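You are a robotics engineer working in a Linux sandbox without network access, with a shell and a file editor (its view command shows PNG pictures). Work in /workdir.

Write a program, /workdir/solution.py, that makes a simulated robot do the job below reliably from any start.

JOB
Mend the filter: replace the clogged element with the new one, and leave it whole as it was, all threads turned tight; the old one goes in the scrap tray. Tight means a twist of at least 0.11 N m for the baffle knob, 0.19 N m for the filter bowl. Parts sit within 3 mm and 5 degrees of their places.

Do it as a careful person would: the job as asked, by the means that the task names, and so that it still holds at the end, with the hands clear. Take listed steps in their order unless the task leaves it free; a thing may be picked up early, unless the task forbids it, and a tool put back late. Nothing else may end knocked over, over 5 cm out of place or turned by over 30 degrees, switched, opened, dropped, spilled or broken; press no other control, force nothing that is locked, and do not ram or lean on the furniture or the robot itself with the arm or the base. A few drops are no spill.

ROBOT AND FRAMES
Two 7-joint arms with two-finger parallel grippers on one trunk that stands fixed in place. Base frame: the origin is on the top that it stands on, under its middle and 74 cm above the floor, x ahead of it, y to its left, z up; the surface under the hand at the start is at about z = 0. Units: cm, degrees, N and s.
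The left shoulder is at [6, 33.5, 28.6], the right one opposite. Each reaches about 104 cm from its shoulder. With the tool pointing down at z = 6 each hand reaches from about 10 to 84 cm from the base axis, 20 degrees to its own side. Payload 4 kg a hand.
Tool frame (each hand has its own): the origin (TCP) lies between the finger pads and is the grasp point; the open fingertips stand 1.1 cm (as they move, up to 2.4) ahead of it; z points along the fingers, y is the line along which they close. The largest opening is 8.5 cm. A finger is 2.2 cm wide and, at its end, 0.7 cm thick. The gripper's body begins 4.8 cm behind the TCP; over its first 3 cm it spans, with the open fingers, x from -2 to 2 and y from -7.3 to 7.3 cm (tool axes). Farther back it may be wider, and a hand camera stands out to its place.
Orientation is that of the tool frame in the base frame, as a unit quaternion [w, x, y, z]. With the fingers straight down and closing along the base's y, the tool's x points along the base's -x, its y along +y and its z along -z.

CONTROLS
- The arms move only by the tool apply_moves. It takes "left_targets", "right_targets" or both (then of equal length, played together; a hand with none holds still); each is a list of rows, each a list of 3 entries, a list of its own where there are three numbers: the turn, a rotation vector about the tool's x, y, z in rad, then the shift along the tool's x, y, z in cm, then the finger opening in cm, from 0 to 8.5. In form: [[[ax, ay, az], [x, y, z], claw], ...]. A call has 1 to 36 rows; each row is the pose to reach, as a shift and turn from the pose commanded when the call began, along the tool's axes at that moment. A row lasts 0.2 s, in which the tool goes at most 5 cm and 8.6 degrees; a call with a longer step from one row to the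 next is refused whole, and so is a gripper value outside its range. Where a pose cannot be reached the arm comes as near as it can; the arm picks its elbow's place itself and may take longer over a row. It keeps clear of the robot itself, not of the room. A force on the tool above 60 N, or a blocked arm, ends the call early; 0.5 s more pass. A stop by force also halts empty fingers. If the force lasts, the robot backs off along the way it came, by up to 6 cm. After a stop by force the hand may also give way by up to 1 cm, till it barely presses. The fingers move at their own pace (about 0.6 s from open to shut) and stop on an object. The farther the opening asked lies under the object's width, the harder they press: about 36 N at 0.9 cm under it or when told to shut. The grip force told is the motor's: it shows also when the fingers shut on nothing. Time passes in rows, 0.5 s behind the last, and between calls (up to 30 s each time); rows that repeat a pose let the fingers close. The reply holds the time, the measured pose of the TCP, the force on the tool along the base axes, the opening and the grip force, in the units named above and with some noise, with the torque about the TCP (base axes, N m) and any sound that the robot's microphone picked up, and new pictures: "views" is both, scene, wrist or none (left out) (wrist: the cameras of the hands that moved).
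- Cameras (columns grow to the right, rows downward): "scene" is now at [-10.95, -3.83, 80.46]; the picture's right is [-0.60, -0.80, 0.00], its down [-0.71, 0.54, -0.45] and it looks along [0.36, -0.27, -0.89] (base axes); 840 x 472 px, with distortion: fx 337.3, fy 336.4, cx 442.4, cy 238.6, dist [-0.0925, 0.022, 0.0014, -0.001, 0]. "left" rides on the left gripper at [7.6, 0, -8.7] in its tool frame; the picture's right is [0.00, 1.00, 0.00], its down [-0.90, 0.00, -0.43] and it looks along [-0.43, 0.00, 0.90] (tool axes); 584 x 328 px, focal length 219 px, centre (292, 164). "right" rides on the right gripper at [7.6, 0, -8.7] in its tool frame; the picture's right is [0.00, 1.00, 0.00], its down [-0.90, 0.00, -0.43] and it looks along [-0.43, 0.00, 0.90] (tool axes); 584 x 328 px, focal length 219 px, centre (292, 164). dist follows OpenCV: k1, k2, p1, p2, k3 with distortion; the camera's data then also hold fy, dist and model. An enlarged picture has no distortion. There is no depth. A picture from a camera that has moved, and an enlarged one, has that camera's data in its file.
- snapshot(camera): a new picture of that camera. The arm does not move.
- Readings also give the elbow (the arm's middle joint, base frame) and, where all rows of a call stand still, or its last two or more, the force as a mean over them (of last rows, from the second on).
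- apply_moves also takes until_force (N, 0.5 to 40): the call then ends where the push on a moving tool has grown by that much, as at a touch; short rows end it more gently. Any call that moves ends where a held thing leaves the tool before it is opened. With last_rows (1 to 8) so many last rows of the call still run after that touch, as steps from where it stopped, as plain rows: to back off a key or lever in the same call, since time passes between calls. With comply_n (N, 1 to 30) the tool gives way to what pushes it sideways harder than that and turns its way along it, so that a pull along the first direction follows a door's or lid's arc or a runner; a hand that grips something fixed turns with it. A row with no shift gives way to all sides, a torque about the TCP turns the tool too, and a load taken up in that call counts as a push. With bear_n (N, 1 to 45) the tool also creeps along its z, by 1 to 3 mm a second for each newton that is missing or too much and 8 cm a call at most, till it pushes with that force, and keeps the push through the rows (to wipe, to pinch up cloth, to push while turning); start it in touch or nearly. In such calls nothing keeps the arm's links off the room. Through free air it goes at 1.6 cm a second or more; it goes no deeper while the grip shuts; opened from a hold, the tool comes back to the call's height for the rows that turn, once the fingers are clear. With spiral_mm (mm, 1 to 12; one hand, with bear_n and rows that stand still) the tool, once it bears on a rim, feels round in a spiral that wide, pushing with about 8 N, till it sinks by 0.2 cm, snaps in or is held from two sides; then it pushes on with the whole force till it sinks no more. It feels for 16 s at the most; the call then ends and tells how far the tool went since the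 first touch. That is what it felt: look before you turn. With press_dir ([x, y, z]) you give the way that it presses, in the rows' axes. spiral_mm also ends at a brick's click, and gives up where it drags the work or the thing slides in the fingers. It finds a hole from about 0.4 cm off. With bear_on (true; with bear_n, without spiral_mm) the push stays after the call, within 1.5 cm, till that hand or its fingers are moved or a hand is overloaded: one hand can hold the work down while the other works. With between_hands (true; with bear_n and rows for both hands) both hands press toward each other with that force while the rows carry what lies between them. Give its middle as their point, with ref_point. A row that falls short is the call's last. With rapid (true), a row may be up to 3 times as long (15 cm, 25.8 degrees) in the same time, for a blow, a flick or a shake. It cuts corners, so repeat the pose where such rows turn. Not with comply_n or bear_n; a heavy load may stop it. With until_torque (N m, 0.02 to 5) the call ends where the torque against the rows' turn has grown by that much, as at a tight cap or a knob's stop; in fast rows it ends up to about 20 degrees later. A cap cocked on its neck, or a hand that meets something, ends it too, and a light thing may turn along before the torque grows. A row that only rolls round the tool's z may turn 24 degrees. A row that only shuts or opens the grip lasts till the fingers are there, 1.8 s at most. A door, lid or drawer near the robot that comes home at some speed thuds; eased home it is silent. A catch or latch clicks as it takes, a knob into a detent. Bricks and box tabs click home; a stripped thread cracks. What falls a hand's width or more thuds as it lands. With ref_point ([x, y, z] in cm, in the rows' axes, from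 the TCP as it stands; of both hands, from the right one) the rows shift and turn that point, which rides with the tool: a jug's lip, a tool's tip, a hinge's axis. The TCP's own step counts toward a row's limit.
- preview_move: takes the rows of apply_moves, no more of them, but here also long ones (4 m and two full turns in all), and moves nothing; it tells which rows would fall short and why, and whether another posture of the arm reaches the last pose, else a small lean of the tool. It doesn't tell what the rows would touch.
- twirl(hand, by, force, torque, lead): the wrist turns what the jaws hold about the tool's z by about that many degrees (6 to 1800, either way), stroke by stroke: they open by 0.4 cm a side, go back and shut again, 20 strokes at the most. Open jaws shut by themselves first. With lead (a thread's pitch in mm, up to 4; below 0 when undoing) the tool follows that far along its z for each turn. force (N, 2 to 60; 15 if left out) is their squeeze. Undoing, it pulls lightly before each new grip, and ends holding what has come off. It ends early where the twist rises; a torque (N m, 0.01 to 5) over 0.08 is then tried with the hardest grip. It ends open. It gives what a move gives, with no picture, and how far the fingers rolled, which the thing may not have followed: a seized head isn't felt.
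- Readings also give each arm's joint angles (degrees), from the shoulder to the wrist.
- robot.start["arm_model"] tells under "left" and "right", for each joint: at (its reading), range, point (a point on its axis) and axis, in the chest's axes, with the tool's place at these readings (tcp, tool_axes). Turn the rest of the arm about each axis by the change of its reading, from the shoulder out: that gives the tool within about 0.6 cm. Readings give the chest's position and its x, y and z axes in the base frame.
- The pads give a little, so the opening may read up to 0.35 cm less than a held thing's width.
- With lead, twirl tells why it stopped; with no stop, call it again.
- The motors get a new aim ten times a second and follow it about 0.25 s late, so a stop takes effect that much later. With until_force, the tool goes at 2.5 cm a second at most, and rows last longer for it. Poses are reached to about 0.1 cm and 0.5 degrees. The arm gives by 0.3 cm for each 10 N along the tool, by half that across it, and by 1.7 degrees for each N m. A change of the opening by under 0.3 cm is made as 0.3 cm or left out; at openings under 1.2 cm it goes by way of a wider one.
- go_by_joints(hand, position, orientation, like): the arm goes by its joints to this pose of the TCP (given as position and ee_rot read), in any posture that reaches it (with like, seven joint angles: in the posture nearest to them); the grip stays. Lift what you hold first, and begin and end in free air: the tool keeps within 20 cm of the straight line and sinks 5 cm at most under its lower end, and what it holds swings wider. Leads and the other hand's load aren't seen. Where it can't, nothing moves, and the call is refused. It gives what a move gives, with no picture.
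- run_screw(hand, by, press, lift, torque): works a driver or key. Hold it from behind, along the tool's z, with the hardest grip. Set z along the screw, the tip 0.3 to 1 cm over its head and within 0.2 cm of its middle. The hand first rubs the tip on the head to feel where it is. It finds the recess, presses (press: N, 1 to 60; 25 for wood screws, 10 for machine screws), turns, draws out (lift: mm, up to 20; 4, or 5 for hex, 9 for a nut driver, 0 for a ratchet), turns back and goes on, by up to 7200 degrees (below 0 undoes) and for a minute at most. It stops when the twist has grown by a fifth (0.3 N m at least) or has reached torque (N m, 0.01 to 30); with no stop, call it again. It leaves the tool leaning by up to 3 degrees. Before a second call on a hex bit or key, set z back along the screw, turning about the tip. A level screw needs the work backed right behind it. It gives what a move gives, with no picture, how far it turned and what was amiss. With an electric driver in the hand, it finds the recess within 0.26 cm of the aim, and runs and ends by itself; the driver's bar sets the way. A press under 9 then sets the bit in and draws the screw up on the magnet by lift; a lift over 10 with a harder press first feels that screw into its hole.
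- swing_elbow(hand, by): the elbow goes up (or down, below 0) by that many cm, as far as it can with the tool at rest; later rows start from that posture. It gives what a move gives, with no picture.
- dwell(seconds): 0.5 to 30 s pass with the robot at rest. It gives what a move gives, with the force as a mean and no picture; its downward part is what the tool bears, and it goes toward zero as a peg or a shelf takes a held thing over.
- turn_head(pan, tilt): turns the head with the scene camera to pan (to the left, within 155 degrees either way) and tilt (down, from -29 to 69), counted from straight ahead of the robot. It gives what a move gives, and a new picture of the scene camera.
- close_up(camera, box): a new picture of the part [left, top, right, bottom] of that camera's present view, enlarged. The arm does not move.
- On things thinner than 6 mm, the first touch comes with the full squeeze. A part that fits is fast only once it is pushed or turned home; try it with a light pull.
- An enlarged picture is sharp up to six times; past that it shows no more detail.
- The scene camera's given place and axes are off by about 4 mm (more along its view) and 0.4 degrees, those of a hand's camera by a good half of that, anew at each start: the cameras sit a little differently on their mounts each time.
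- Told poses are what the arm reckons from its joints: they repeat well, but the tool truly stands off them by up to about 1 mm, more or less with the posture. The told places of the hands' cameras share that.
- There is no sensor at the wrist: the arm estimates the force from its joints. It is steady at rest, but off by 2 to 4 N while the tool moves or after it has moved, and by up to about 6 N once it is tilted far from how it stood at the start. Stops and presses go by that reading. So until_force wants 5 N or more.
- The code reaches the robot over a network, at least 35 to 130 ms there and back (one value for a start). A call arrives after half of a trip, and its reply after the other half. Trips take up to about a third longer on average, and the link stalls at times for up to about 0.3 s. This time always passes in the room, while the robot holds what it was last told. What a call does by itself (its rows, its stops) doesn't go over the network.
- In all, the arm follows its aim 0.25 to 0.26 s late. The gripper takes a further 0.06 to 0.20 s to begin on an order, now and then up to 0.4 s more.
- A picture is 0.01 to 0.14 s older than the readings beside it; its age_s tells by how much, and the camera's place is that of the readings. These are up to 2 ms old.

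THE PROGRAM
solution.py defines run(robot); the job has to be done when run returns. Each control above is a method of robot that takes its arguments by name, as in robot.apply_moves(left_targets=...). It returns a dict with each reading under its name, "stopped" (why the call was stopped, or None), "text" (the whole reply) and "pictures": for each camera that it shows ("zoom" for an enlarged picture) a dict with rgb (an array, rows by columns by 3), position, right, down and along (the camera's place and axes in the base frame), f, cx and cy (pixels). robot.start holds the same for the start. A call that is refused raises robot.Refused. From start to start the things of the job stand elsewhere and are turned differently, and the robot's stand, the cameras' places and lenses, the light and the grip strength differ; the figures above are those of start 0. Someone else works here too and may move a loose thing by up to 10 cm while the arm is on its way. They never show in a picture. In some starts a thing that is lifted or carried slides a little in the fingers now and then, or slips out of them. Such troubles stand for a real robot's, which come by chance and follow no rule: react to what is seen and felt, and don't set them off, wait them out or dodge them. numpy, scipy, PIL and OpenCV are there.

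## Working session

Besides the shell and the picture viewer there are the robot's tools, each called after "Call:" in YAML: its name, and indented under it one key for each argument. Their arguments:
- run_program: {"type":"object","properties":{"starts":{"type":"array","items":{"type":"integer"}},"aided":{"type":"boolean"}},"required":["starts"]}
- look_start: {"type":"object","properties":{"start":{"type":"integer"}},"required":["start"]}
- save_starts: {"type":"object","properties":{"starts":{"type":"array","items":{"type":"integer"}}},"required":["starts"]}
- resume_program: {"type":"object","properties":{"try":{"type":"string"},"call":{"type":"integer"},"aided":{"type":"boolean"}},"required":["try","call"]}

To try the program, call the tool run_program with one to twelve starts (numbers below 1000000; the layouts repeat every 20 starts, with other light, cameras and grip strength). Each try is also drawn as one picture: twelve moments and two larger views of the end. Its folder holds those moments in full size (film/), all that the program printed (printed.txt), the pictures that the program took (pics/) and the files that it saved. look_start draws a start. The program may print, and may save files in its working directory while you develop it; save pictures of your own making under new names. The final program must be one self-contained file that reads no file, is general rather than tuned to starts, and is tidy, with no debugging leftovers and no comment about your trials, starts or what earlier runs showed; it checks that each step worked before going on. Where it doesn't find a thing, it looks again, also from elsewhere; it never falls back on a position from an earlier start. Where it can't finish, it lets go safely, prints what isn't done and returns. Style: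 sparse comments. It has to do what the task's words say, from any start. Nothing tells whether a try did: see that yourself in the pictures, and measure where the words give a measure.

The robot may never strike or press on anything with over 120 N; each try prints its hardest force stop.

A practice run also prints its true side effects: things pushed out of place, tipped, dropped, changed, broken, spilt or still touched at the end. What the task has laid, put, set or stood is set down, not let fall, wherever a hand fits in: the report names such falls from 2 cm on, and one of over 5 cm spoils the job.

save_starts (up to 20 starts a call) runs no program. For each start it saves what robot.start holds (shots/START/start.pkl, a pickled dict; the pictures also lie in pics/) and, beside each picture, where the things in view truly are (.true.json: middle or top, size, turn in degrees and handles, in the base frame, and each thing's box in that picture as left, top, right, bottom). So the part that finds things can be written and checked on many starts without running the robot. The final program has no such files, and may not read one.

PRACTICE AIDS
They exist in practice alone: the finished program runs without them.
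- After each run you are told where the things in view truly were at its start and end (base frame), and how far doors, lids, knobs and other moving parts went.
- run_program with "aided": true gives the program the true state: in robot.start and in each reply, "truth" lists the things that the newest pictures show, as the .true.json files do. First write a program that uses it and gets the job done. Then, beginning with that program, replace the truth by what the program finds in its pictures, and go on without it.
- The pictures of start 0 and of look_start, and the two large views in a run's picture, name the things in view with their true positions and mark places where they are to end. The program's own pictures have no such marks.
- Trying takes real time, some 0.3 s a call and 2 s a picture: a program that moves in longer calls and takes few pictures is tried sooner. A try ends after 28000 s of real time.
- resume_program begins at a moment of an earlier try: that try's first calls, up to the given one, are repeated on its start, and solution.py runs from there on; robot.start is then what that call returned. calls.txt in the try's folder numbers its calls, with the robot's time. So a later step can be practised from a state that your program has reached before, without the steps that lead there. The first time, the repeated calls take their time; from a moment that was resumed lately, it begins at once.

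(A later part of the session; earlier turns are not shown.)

```bash
cd /workdir && awk '/== knob mount/,/== bowl mount/' runs/012_start206/log.txt | cut -c1-230 | head -120
```

```text
== knob mount stroke [-277.   43.] axis [25.94 -7.04] shift [0.19 0.24 0.01]
150 t=268.7 pick_up/locate/travel p=[ 35.95 -28.1   16.03] yaw=-150 j7=7 F=[-0.6  1.   0.9] Tz=-0.02 w=4.96 g=0.1  
151 snapshot pick_up/locate/survey/wide {'camera': 'right'}
152 close_up pick_up/locate/survey/scene {'camera': 'scene', 'box': [266, 151, 618, 355]}
   TRAY True (array([ 41.75, -11.45]), 0.96) [40.9, -12.4, 1.4]
   GUESS knob [([36.0, -28.0], 0, 0.99), ([40.4, 35.2], 0, 0.52), ([40.8, 29.2], 0, 0.5), ([24.4, -10.8], 0, -0.03)] [35.9, -28.0, 0.8]
154 t=270.6 locate/examine/travel p=[ 36.06 -27.98   5.96] yaw=-150 j7=-8 F=[0.4 0.9 1.5] Tz=0.0 w=4.96 g=0.0  
155 close_up pick_up/locate/examine/close {'camera': 'right', 'box': [237, 124, 345, 225]}
   FIT knob foot=[ 35.82 -28.     0.  ] tilt=0.0 moved=[-0.18  0.    0.  ] score=0.82 fill=1.00 err=[-0.08 -0.   -0.01] ttilt=0 tyaw=173.0
156 t=271.6 pick_up/reach_down p=[ 35.94 -27.98   5.95] yaw=-150 j7=-8 F=[0.7 1.7 0.1] Tz=0.11 w=4.96 g=0.0  
157 t=273.5 pick_up/reach_down/lower p=[ 35.91 -27.99   2.83] yaw=-150 j7=-12 F=[0.2 1.1 0.6] Tz=0.1 w=4.96 g=0.1 {'until_force': 6} 
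158 t=274.7 _h/pick_up/grasp p=[ 35.91 -27.99   2.84] yaw=-150 j7=-12 F=[0.3 1.2 0.9] Tz=0.1 w=2.56 g=34.9  
159 t=275.8 _h/pick_up p=[ 35.88 -27.97   5.86] yaw=-150 j7=-8 F=[-0.5  1.5  0.2] Tz=-0.06 w=2.56 g=34.2  
160 close_up _h/pick_up/inspect_load/close {'camera': 'right', 'box': [243, 144, 339, 247]}
   FIT knob foot=[ 35.77 -27.94   3.05] tilt=0.1 moved=[-0.04  0.06  0.03] score=0.74 fill=0.89 err=[-0.03  0.06  0.04] ttilt=0 tyaw=173.0
161 t=282.6 mount/put_on/travel p=[25.92 -7.13 16.01] yaw=43 j7=118 F=[0.6 0.4 1.1] Tz=0.13 w=2.56 g=34.7  
162 close_up mount/put_on/inspect_load/close {'camera': 'right', 'box': [243, 145, 338, 247]}
   FIT knob foot=[25.95 -7.04 13.09] tilt=0.0 moved=[-0.04  0.04 -0.11] score=0.71 fill=0.71 err=[-0.05  0.06 -0.12] ttilt=0 tyaw=6.0
163 t=284.2 mount/put_on p=[25.89 -7.15 14.21] yaw=43 j7=116 F=[-0.2  0.4  1.6] Tz=0.01 w=2.56 g=34.5  
164 t=285.0 _h/mount/put_on p=[25.89 -7.15 14.19] yaw=43 j7=116 F=[-0.2  0.5  1.6] Tz=0.0 w=2.56 g=34.4  
165 t=287.2 mount/put_on/lower p=[25.93 -7.08 13.05] yaw=43 j7=114 F=[1.6 1.8 1.2] Tz=0.06 w=2.56 g=33.8 {'until_force': 5} stopped in row 9 (right hand): the force on the tool changed by as much as was asked; the commanded pose n
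166 t=295.0 _h/mount/screw_on p=[26.06 -7.07 12.96] yaw=131 j7=-103 F=[0.6 1.6 4.3] Tz=0.01 w=2.56 g=33.6 {'until_torque': 0.35} 
167 t=296.1 mount/screw_on/let_go p=[25.99 -7.09 12.91] yaw=131 j7=-104 F=[0.7 2.5 0.5] Tz=0.02 w=3.84 g=0.0  
168 t=302.1 mount/screw_on/regrip p=[25.94 -7.06 13.04] yaw=43 j7=105 F=[0.4 0.  1.1] Tz=-0.01 w=2.52 g=34.0  
169 t=302.9 _h/mount/screw_on p=[25.94 -7.06 13.04] yaw=43 j7=105 F=[-0.1 -0.9  6.1] Tz=-0.02 w=2.52 g=34.3  
170 t=303.6 mount/screw_on/feel_twist p=[25.93 -7.05 13.04] yaw=36 j7=100 F=[-0.7  0.4  6.5] Tz=0.13 w=2.52 g=34.0  
171 t=304.4 mount/screw_on/feel_twist p=[25.93 -7.05 13.04] yaw=29 j7=94 F=[0.7 1.5 5.8] Tz=0.17 w=2.52 g=34.4  
172 t=305.1 mount/screw_on/feel_twist p=[25.92 -7.04 13.03] yaw=22 j7=88 F=[-0.8  0.6  6.3] Tz=0.03 w=2.52 g=33.9  
173 t=305.9 mount/screw_on/feel_twist p=[25.91 -7.03 13.03] yaw=15 j7=82 F=[1.6 0.9 7.2] Tz=-0.04 w=2.52 g=33.8  
174 t=309.9 _h/mount/screw_on p=[26.01 -7.12 12.95] yaw=111 j7=-61 F=[ 3.  -3.3  1.8] Tz=0.02 w=2.52 g=33.9 {'until_torque': 0.3} 
175 t=310.6 mount/screw_on/feel_twist p=[26.   -7.12 12.95] yaw=104 j7=-67 F=[ 2.6 -2.8  2.2] Tz=0.12 w=2.52 g=34.1  
176 t=311.3 mount/screw_on/feel_twist p=[25.99 -7.12 12.94] yaw=97 j7=-73 F=[ 1.6 -2.9  2.7] Tz=0.01 w=2.52 g=33.7  
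177 t=312.1 mount/screw_on/feel_twist p=[25.98 -7.12 12.94] yaw=89 j7=-79 F=[ 0.8 -3.4  3.2] Tz=0.14 w=2.52 g=34.0  
178 t=312.8 mount/screw_on/feel_twist p=[25.96 -7.11 12.94] yaw=82 j7=-85 F=[ 2.3 -2.   1.6] Tz=0.09 w=2.52 g=34.1  
179 t=319.4 mount/screw_on/regrip p=[25.94 -7.09 12.99] yaw=43 j7=104 F=[0.  1.2 1. ] Tz=-0.02 w=2.59 g=32.9  
180 t=320.1 _h/mount/screw_on p=[25.94 -7.09 12.99] yaw=43 j7=104 F=[-0.4  0.   6.1] Tz=-0.03 w=2.59 g=33.2  
181 t=324.5 _h/mount/screw_on p=[26.02 -7.11 12.9 ] yaw=111 j7=-62 F=[-0.7 -0.9  3.3] Tz=0.07 w=2.59 g=32.4 {'until_torque': 0.3} 
182 t=325.2 mount/screw_on/feel_twist p=[26.01 -7.11 12.9 ] yaw=104 j7=-67 F=[ 1.4 -0.7  3.3] Tz=-0.04 w=2.59 g=32.5  
183 t=326.0 mount/screw_on/feel_twist p=[26.   -7.11 12.9 ] yaw=97 j7=-73 F=[ 1.  -1.1  3.5] Tz=-0.02 w=2.59 g=32.5  
184 t=326.7 mount/screw_on/feel_twist p=[25.99 -7.11 12.89] yaw=90 j7=-79 F=[1.4 0.4 5.3] Tz=-0.02 w=2.59 g=32.9  
185 t=327.5 mount/screw_on/feel_twist p=[25.98 -7.11 12.89] yaw=83 j7=-85 F=[2.7 0.9 3.3] Tz=-0.01 w=2.59 g=32.5  
186 t=333.9 mount/screw_on/regrip p=[25.93 -7.07 12.86] yaw=43 j7=109 F=[ 1.4 -0.8  0.2] Tz=-0.04 w=2.59 g=34.8  
187 t=334.6 _h/mount/screw_on p=[25.93 -7.07 12.86] yaw=43 j7=109 F=[ 1.  -1.8  5.5] Tz=-0.04 w=2.59 g=35.1  
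188 t=339.8 _h/mount/screw_on p=[26.02 -7.12 12.8 ] yaw=111 j7=-65 F=[1.4 0.4 1.2] Tz=-0.14 w=2.59 g=34.7 {'until_torque': 0.3} 
189 t=340.5 mount/screw_on/feel_twist p=[26.01 -7.11 12.8 ] yaw=103 j7=-71 F=[ 2.2 -2.6  3.6] Tz=0.04 w=2.59 g=34.7  
190 t=341.2 mount/screw_on/feel_twist p=[25.99 -7.11 12.79] yaw=96 j7=-77 F=[ 2.2 -1.7  3.6] Tz=0.1 w=2.59 g=34.7  
191 t=342.0 mount/screw_on/feel_twist p=[25.98 -7.11 12.79] yaw=90 j7=-83 F=[ 1.7 -2.5  3.5] Tz=0.02 w=2.59 g=34.7  
192 t=342.7 mount/screw_on/feel_twist p=[25.97 -7.11 12.79] yaw=83 j7=-88 F=[ 1.5 -2.2  1.7] Tz=0.17 w=2.56 g=35.0  
193 t=349.1 mount/screw_on/regrip p=[25.96 -7.04 12.85] yaw=43 j7=105 F=[1.3 0.4 2.1] Tz=-0.03 w=2.52 g=33.3  
194 t=349.9 _h/mount/screw_on p=[25.95 -7.04 12.85] yaw=43 j7=105 F=[ 2.6 -0.5  6.7] Tz=-0.03 w=2.52 g=33.6  
195 t=355.5 _h/mount/screw_on p=[26.01 -7.06 12.76] yaw=111 j7=-60 F=[-0.6 -0.1  5.3] Tz=0.0 w=2.52 g=33.0 {'until_torque': 0.3} 
196 t=356.2 mount/screw_on/feel_twist p=[26.01 -7.06 12.76] yaw=104 j7=-65 F=[-0.1 -0.6  5.3] Tz=-0.07 w=2.52 g=32.8  
197 t=357.0 mount/screw_on/feel_twist p=[26.01 -7.06 12.75] yaw=97 j7=-72 F=[0.3 0.  5.2] Tz=-0.03 w=2.52 g=33.1  
198 t=357.7 mount/screw_on/feel_twist p=[26.   -7.06 12.75] yaw=90 j7=-78 F=[ 0.  -0.6  4.2] Tz=-0.01 w=2.52 g=33.4  
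199 t=358.5 mount/screw_on/feel_twist p=[25.99 -7.06 12.75] yaw=83 j7=-83 F=[ 1.3 -0.2  5. ] Tz=-0.08 w=2.52 g=32.8  
200 t=364.9 mount/screw_on/regrip p=[25.98 -7.03 12.76] yaw=43 j7=108 F=[2.7 0.1 1.6] Tz=-0.02 w=2.59 g=32.7  
201 t=365.6 _h/mount/screw_on p=[25.98 -7.03 12.76] yaw=43 j7=108 F=[ 3.8 -1.   6.5] Tz=-0.02 w=2.59 g=32.8  
202 t=370.0 _h/mount/screw_on p=[26.01 -7.06 12.63] yaw=111 j7=-56 F=[-1.1  0.1  3.9] Tz=0.04 w=2.59 g=32.4 {'until_torque': 0.3} 
203 t=370.8 mount/screw_on/feel_twist p=[26.   -7.06 12.63] yaw=104 j7=-63 F=[2.  0.1 4.8] Tz=0.06 w=2.59 g=32.4  
204 t=371.5 mount/screw_on/feel_twist p=[26.   -7.06 12.62] yaw=97 j7=-70 F=[2.1 0.  4.4] Tz=-0.08 w=2.59 g=33.7  
205 t=372.3 mount/screw_on/feel_twist p=[25.99 -7.06 12.62] yaw=90 j7=-76 F=[1.4 0.9 3. ] Tz=-0.05 w=2.59 g=32.9  
206 t=373.1 mount/screw_on/feel_twist p=[25.99 -7.06 12.62] yaw=83 j7=-84 F=[2.  1.6 4.4] Tz=-0.09 w=2.59 g=33.3  
207 t=379.5 mount/screw_on/regrip p=[25.91 -7.08 12.58] yaw=43 j7=107 F=[ 1.6 -1.3  0.9] Tz=-0.03 w=2.59 g=34.4  
208 t=380.2 _h/mount/screw_on p=[25.91 -7.08 12.58] yaw=43 j7=107 F=[ 1.4 -1.9  6.1] Tz=-0.07 w=2.59 g=35.2  
209 t=387.2 _h/mount/screw_on p=[26.01 -7.08 12.5 ] yaw=112 j7=-58 F=[0.1 0.8 0.6] Tz=-0.1 w=2.56 g=34.4 {'until_torque': 0.3} stopped in row 14 (right hand): the torque grew by the amount asked; the commanded pose is now the meas
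210 t=387.9 mount/screw_on/feel_twist p=[26.   -7.06 12.51] yaw=106 j7=-64 F=[2.  0.6 2.9] Tz=0.43 w=2.52 g=32.8  
211 t=388.6 mount/screw_on/feel_twist p=[25.99 -7.03 12.5 ] yaw=100 j7=-69 F=[-0.7  1.8  3.8] Tz=0.45 w=2.52 g=33.0  
212 t=389.4 mount/screw_on/feel_twist p=[25.98 -7.01 12.5 ] yaw=93 j7=-75 F=[1.3 0.2 3.6] Tz=0.35 w=2.52 g=33.6  
213 t=390.1 mount/screw_on/feel_twist p=[25.98 -7.06 12.5 ] yaw=86 j7=-80 F=[-0.4  4.4  3.2] Tz=0.45 w=2.56 g=33.3  
214 t=396.5 mount/screw_on/regrip p=[25.97 -7.03 12.52] yaw=44 j7=111 F=[0.1 1.  1.7] Tz=0.06 w=2.59 g=36.2  
215 t=397.3 _h/mount/screw_on p=[25.97 -7.03 12.52] yaw=44 j7=111 F=[-0.1 -0.2  6.5] Tz=0.0 w=2.59 g=35.5  
216 t=398.2 mount/screw_on/feel_twist p=[26.  -7.  12.5] yaw=37 j7=105 F=[1.4 2.2 5.6] Tz=0.32 w=2.56 g=35.1  
217 t=398.9 mount/screw_on/feel_twist p=[25.93 -7.05 12.49] yaw=30 j7=99 F=[0.1 1.8 4.6] Tz=0.48 w=2.52 g=34.1  
218 t=399.7 mount/screw_on/feel_twist p=[25.93 -7.04 12.47] yaw=23 j7=94 F=[0.7 0.9 5.1] Tz=0.44 w=2.56 g=35.6  
219 t=400.4 mount/screw_on/feel_twist p=[25.93 -7.03 12.45] yaw=16 j7=88 F=[-0.8  1.3  4.8] Tz=0.41 w=2.59 g=36.1  
220 t=401.6 mount/screw_on/let_go p=[25.95 -7.07 12.44] yaw=16 j7=88 F=[-1.3  2.6  0.9] Tz=-0.01 w=3.79 g=0.1  
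221 t=404.7 mount/height_on_filter/travel p=[25.92 -7.05 15.55] yaw=-150 j7=-6 F=[1.1 2.2 1.2] Tz=-0.02 w=4.75 g=0.1  
222 close_up _h/mount/height_on_filter/close {'camera': 'right', 'box': [247, 138, 335, 222]}
   FIT knob foot=[25.97 -7.08  9.52] tilt=0.0 moved=[ 0.03 -0.05 -0.78] score=0.77 fill=1.00 err=[-0.03 -0.08 -0.09] ttilt=0 tyaw=-15.0
== bowl mount stroke [-277.   43.] axis [25.94 -7.04] shift [0.19 0.24 0.01]
```

```bash
cd /workdir && ls runs | tr '\n' ' '; echo; grep -H -B2 -i "left the tool\|leaves the tool\|slipped\|thud" runs/*/log.txt | cut -c1-260 | head -40; grep -H PRINT runs/*/log.txt | cut -c1-200
```

```text
002_start0 003_start4 004_start4 005_start4 006_start4 007_start10 007_start18 008_start10 008_start14 008_start18 008_start3 010_start103 010_start110 010_start4 011_start100 011_start101 011_start102 011_start105 011_start106 011_start107 011_start108 011_start109 011_start111 011_start112 011_start115 011_start117 012_start200 012_start201 012_start203 012_start206 012_start207 012_start217 
runs/012_start203/log.txt-46 t=89.1 take_off/unscrew/follows_pull p=[20.98 -7.08 11.16] yaw=51 j7=102 F=[ 0.5 -0.9 -2.1] Tz=0.04 w=4.81 g=31.7  
runs/012_start203/log.txt-47 t=90.9 _h/take_off/unscrew p=[20.98 -7.12 11.92] yaw=51 j7=103 F=[ 1.1 -0.9 -1.4] Tz=-0.09 w=4.81 g=31.2 {'until_force': 7} 
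runs/012_start203/log.txt:48 t=92.8 _h/take_off p=[20.97 -7.11 19.41] yaw=51 j7=110 F=[-0.3 -0.4 -0.7] Tz=0.08 w=3.85 g=0.1  stopped in row 7 (right hand): the held thing left the tool; the commanded pose is now the measured one
runs/012_start203/log.txt:PRINT The bowl: it slipped out of the fingers.
runs/012_start200/log.txt:PRINT The filter is mended.
runs/012_start201/log.txt:PRINT The knob: it is not on its seat.
runs/012_start201/log.txt:PRINT The filter is mended.
runs/012_start203/log.txt:PRINT The bowl: it slipped out of the fingers.
runs/012_start203/log.txt:PRINT The filter is mended.
runs/012_start206/log.txt:PRINT The filter is mended.
runs/012_start207/log.txt:PRINT The filter is mended.
runs/012_start217/log.txt:PRINT Stopped: the bowl cannot be found. Not done: screw on the bowl, put back the guard.
```

```bash
cd /workdir && python3 dev/pk.py /tmp/a.png 3 560 runs/012_start217/d240.pkl runs/012_start217/d241.pkl runs/012_start217/d244.pkl; cat dev/pk.py; cat dev/ins.py; grep -n "" runs/012_start217/log.txt | sed -n '268,310p' | cut -c1-220
```

```text
import sys,pickle,numpy as np
from PIL import Image, ImageDraw
def sheet(out,cols,w,items):
    h=int(w*0.565); rows=(len(items)+cols-1)//cols
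    W=Image.new('RGB',(cols*w,rows*h))
    for i,(name,rgb) in enumerate(items):
        im=Image.fromarray(rgb); k=min(w/im.width,h/im.height); im=im.resize((int(im.width*k),int(im.height*k)),Image.LANCZOS)
        ImageDraw.Draw(im).text((2,2),name,fill=(255,255,0))
        W.paste(im,((i%cols)*w,(i//cols)*h))
    W.save(out)
if __name__=='__main__':
    sheet(sys.argv[1],int(sys.argv[2]),int(sys.argv[3]),[(f[-40:],pickle.load(open(f,'rb'))['pic']['rgb']) for f in sys.argv[4:]])
import sys,re
for f in sys.argv[1:]:
    print(f[5:18]); out=None
    for l in open(f):
        if l.startswith('=='):
            if out: print(out)
            out='  '+l.split()[1]+': ' if 'mount' in l else None
        m=re.search(r't=\S+ (\S+) p=\[(.*?)\].*F=\[(.*?)\]',l)
        if out is not None and m:
            who=m[1]; z=m[2].split()[2]; fz=m[3].split()[2]; h=' '.join(re.findall(r'heard: \w+',l)).replace('heard: ','*')
            if 'put_on/lower' in who and 'until' in l: out+=f"L{z}{'' if 'stopped' in l else '(free)'}{h} "
            elif 'spiral' in l: out+=f"SP{z}{h} "
            elif 'snap_on' in who and (float(fz)>4 or h): out+=f"P{z}/{fz}{h} "
            elif h: out+=h+' '
        if out is not None and l.startswith('PRINT') and 'mended' not in l: out+=l[6:].strip()+' '
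    print(out)
268:241 close_up pick_up/locate/survey/scene {'camera': 'scene', 'box': [240, 139, 644, 373]}
269:   GUESS bowl [([9.6, 6.4], 0, 0.63), ([24.8, 4.8], 0, 0.26), ([3.6, -35.2], 0, 0.11), ([7.2, -31.2], 0, 0.1)] [9.8, 6.5, 2.4]
270:   TRAY True (array([16.1 , -7.75]), 0.9) [15.7, -7.5, 1.4]
271:   GUESS bowl [([9.6, 6.4], 0, 0.63), ([24.8, 4.8], 0, 0.26), ([3.6, -35.2], 0, 0.11), ([7.2, -31.2], 0, 0.1)] [9.8, 6.5, 2.4]
272:243 t=443.9 locate/examine/travel p=[ 9.51  6.13 13.54] yaw=-150 j7=-29 F=[-0.4  1.8  1.9] Tz=0.17 w=7.07 g=0.0  
273:244 close_up pick_up/locate/examine/close {'camera': 'right', 'box': [225, 92, 355, 228]}
274:   FIT bowl foot=[10.97  8.01  0.  ] tilt=0.0 moved=[1.37 1.61 0.  ] score=0.21 fill=0.39 err=[1.37 1.21 2.19] ttilt=90 tyaw=-48.0
275:246 t=446.2 locate/examine/travel p=[24.74  4.68 13.58] yaw=-119 j7=3 F=[0.5 1.6 0. ] Tz=0.06 w=7.07 g=0.1  
276:247 close_up pick_up/locate/examine/close {'camera': 'right', 'box': [228, 92, 358, 228]}
277:   FIT bowl foot=[26.47  3.06  0.  ] tilt=0.0 moved=[ 1.67 -1.74  0.  ] score=0.22 fill=0.60 err=[16.87 -3.74  2.19] ttilt=90 tyaw=-48.0
278:248 t=451.1 pick_up/locate/travel p=[26.06 -2.15 29.99] yaw=121 j7=-111 F=[0.4 1.7 1. ] Tz=0.14 w=4.77 g=0.1  
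279:249 snapshot pick_up/locate/survey/wide {'camera': 'right'}
280:250 close_up pick_up/locate/survey/scene {'camera': 'scene', 'box': [240, 139, 644, 373]}
281:   GUESS clogged element [([38.8, 32.4], 0, 0.82), ([38.8, 35.6], 0, 0.26), ([12.8, -3.6], 0, 0.06), ([19.2, -12.0], 0, -0.01)] [15.8, -7.6, 2.2]
282:   TRAY True (array([15.7 , -7.75]), 1.0) [15.7, -7.5, 1.4]
283:   GUESS bowl [([9.2, 6.8], 0, 0.57), ([24.0, 3.2], 0, 0.49), ([6.0, -0.8], 0, 0.28), ([28.8, -7.6], 0, 0.24)] [9.6, 6.8, 2.4]
284:252 t=455.9 locate/examine/travel p=[ 9.07  6.55 13.55] yaw=-149 j7=-50 F=[ 0.2  3.7 -1.3] Tz=0.12 w=7.07 g=0.1  
285:253 close_up pick_up/locate/examine/close {'camera': 'right', 'box': [226, 90, 356, 227]}
286:   FIT bowl foot=[10.88  8.01  0.  ] tilt=0.0 moved=[1.68 1.21 0.  ] score=0.20 fill=0.36 err=[1.28 1.21 2.19] ttilt=90 tyaw=-48.0
287:255 t=459.0 locate/examine/travel p=[23.95  3.13 13.6 ] yaw=-89 j7=23 F=[-0.6  2.6  0.9] Tz=0.08 w=7.07 g=0.0  
288:256 close_up pick_up/locate/examine/close {'camera': 'right', 'box': [229, 93, 359, 229]}
289:   FIT bowl foot=[25.09  1.65  0.  ] tilt=0.0 moved=[ 1.09 -1.55  0.  ] score=0.27 fill=0.48 err=[15.49 -5.15  2.19] ttilt=90 tyaw=-48.0
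290:257 preview locate/examine/grip_aim/choose right hand would fall short: row 5 (row 5: the arm would meet the robot's body; short by 0.9 cm and 0.0 degrees; no clear posture 
291:258 preview locate/examine/grip_aim/choose right hand would fall short: row 5 (row 5: the arm would meet the robot's body; short by 0.9 cm and 0.0 degrees; no clear posture 
292:259 preview locate/examine/grip_aim/choose right hand would fall short: row 6 (row 6: the arm would meet the robot's body; short by 0.6 cm and 0.0 degrees; no clear posture 
293:260 preview locate/examine/grip_aim/choose right hand would fall short: row 6 (row 6: the arm would meet the robot's body; short by 1.3 cm and 0.0 degrees; no clear posture 
294:261 preview locate/examine/grip_aim/choose right hand would fall short: row 5 (row 5: the arm would meet the robot's body; short by 5.6 cm and 0.0 degrees; no clear posture 
295:262 preview locate/examine/grip_aim/choose right hand would fall short: row 3, 4, 5 (row 3: the arm would meet the robot's body; short by 1.2 cm and 5.0 degrees; no clear po
296:263 preview locate/examine/grip_aim/choose right hand would fall short: row 3, 4, 5 (row 3: the arm would meet the robot's body; short by 1.5 cm and 7.0 degrees; no clear po
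297:264 preview locate/examine/grip_aim/choose right hand would fall short: row 6 (row 6: the arm would meet the robot's body; short by 5.5 cm and 0.0 degrees; no clear posture 
298:265 preview locate/examine/grip_aim/choose right hand would fall short: row 5 (row 5: the arm would meet the robot's body; short by 6.8 cm and 0.0 degrees; no clear posture 
299:266 preview locate/examine/grip_aim/choose right hand would fall short: row 6 (row 6: the arm would meet the robot's body; short by 0.6 cm and 0.0 degrees; no clear posture 
300:267 preview locate/examine/grip_aim/choose right hand would fall short: row 6 (row 6: the arm would meet the robot's body; short by 8.5 cm and 0.0 degrees; no clear posture 
301:269 t=465.0 locate/examine/travel p=[ 5.98 -1.09 13.6 ] yaw=165 j7=-74 F=[1.5 0.1 1. ] Tz=0.15 w=7.07 g=0.0  
302:270 close_up pick_up/locate/examine/close {'camera': 'right', 'box': [221, 66, 356, 212]}
303:   FIT bowl foot=[ 6.32 -1.6   0.  ] tilt=0.0 moved=[ 0.32 -0.8   0.  ] score=0.20 fill=0.48 err=[-3.28 -8.4   2.19] ttilt=90 tyaw=-48.0
304:271 t=470.4 pick_up/locate/travel p=[26.04 -2.11 29.97] yaw=-59 j7=65 F=[1.  3.2 0.4] Tz=0.1 w=4.77 g=0.0  
305:272 snapshot pick_up/locate/survey/wide {'camera': 'right'}
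306:273 close_up pick_up/locate/survey/scene {'camera': 'scene', 'box': [240, 139, 644, 373]}
307:   GUESS bowl [([9.2, 6.8], 0, 0.52), ([6.0, -0.8], 0, 0.48), ([24.0, 3.2], 0, 0.38), ([26.8, -23.2], 0, 0.31)] [9.6, 6.8, 2.4]
308:   TRAY True (array([15.75, -7.45]), 1.0) [15.7, -7.5, 1.4]
309:   GUESS bowl [([9.2, 6.8], 0, 0.57), ([24.0, 3.2], 0, 0.49), ([6.0, -0.8], 0, 0.31), ([26.8, -23.2], 0, 0.31)] [9.6, 6.8, 2.4]
310:275 t=475.1 locate/examine/travel p=[ 9.07  6.53 13.65] yaw=-150 j7=-50 F=[-0.5  1.7 -0.8] Tz=0.24 w=7.07 g=0.1  
```

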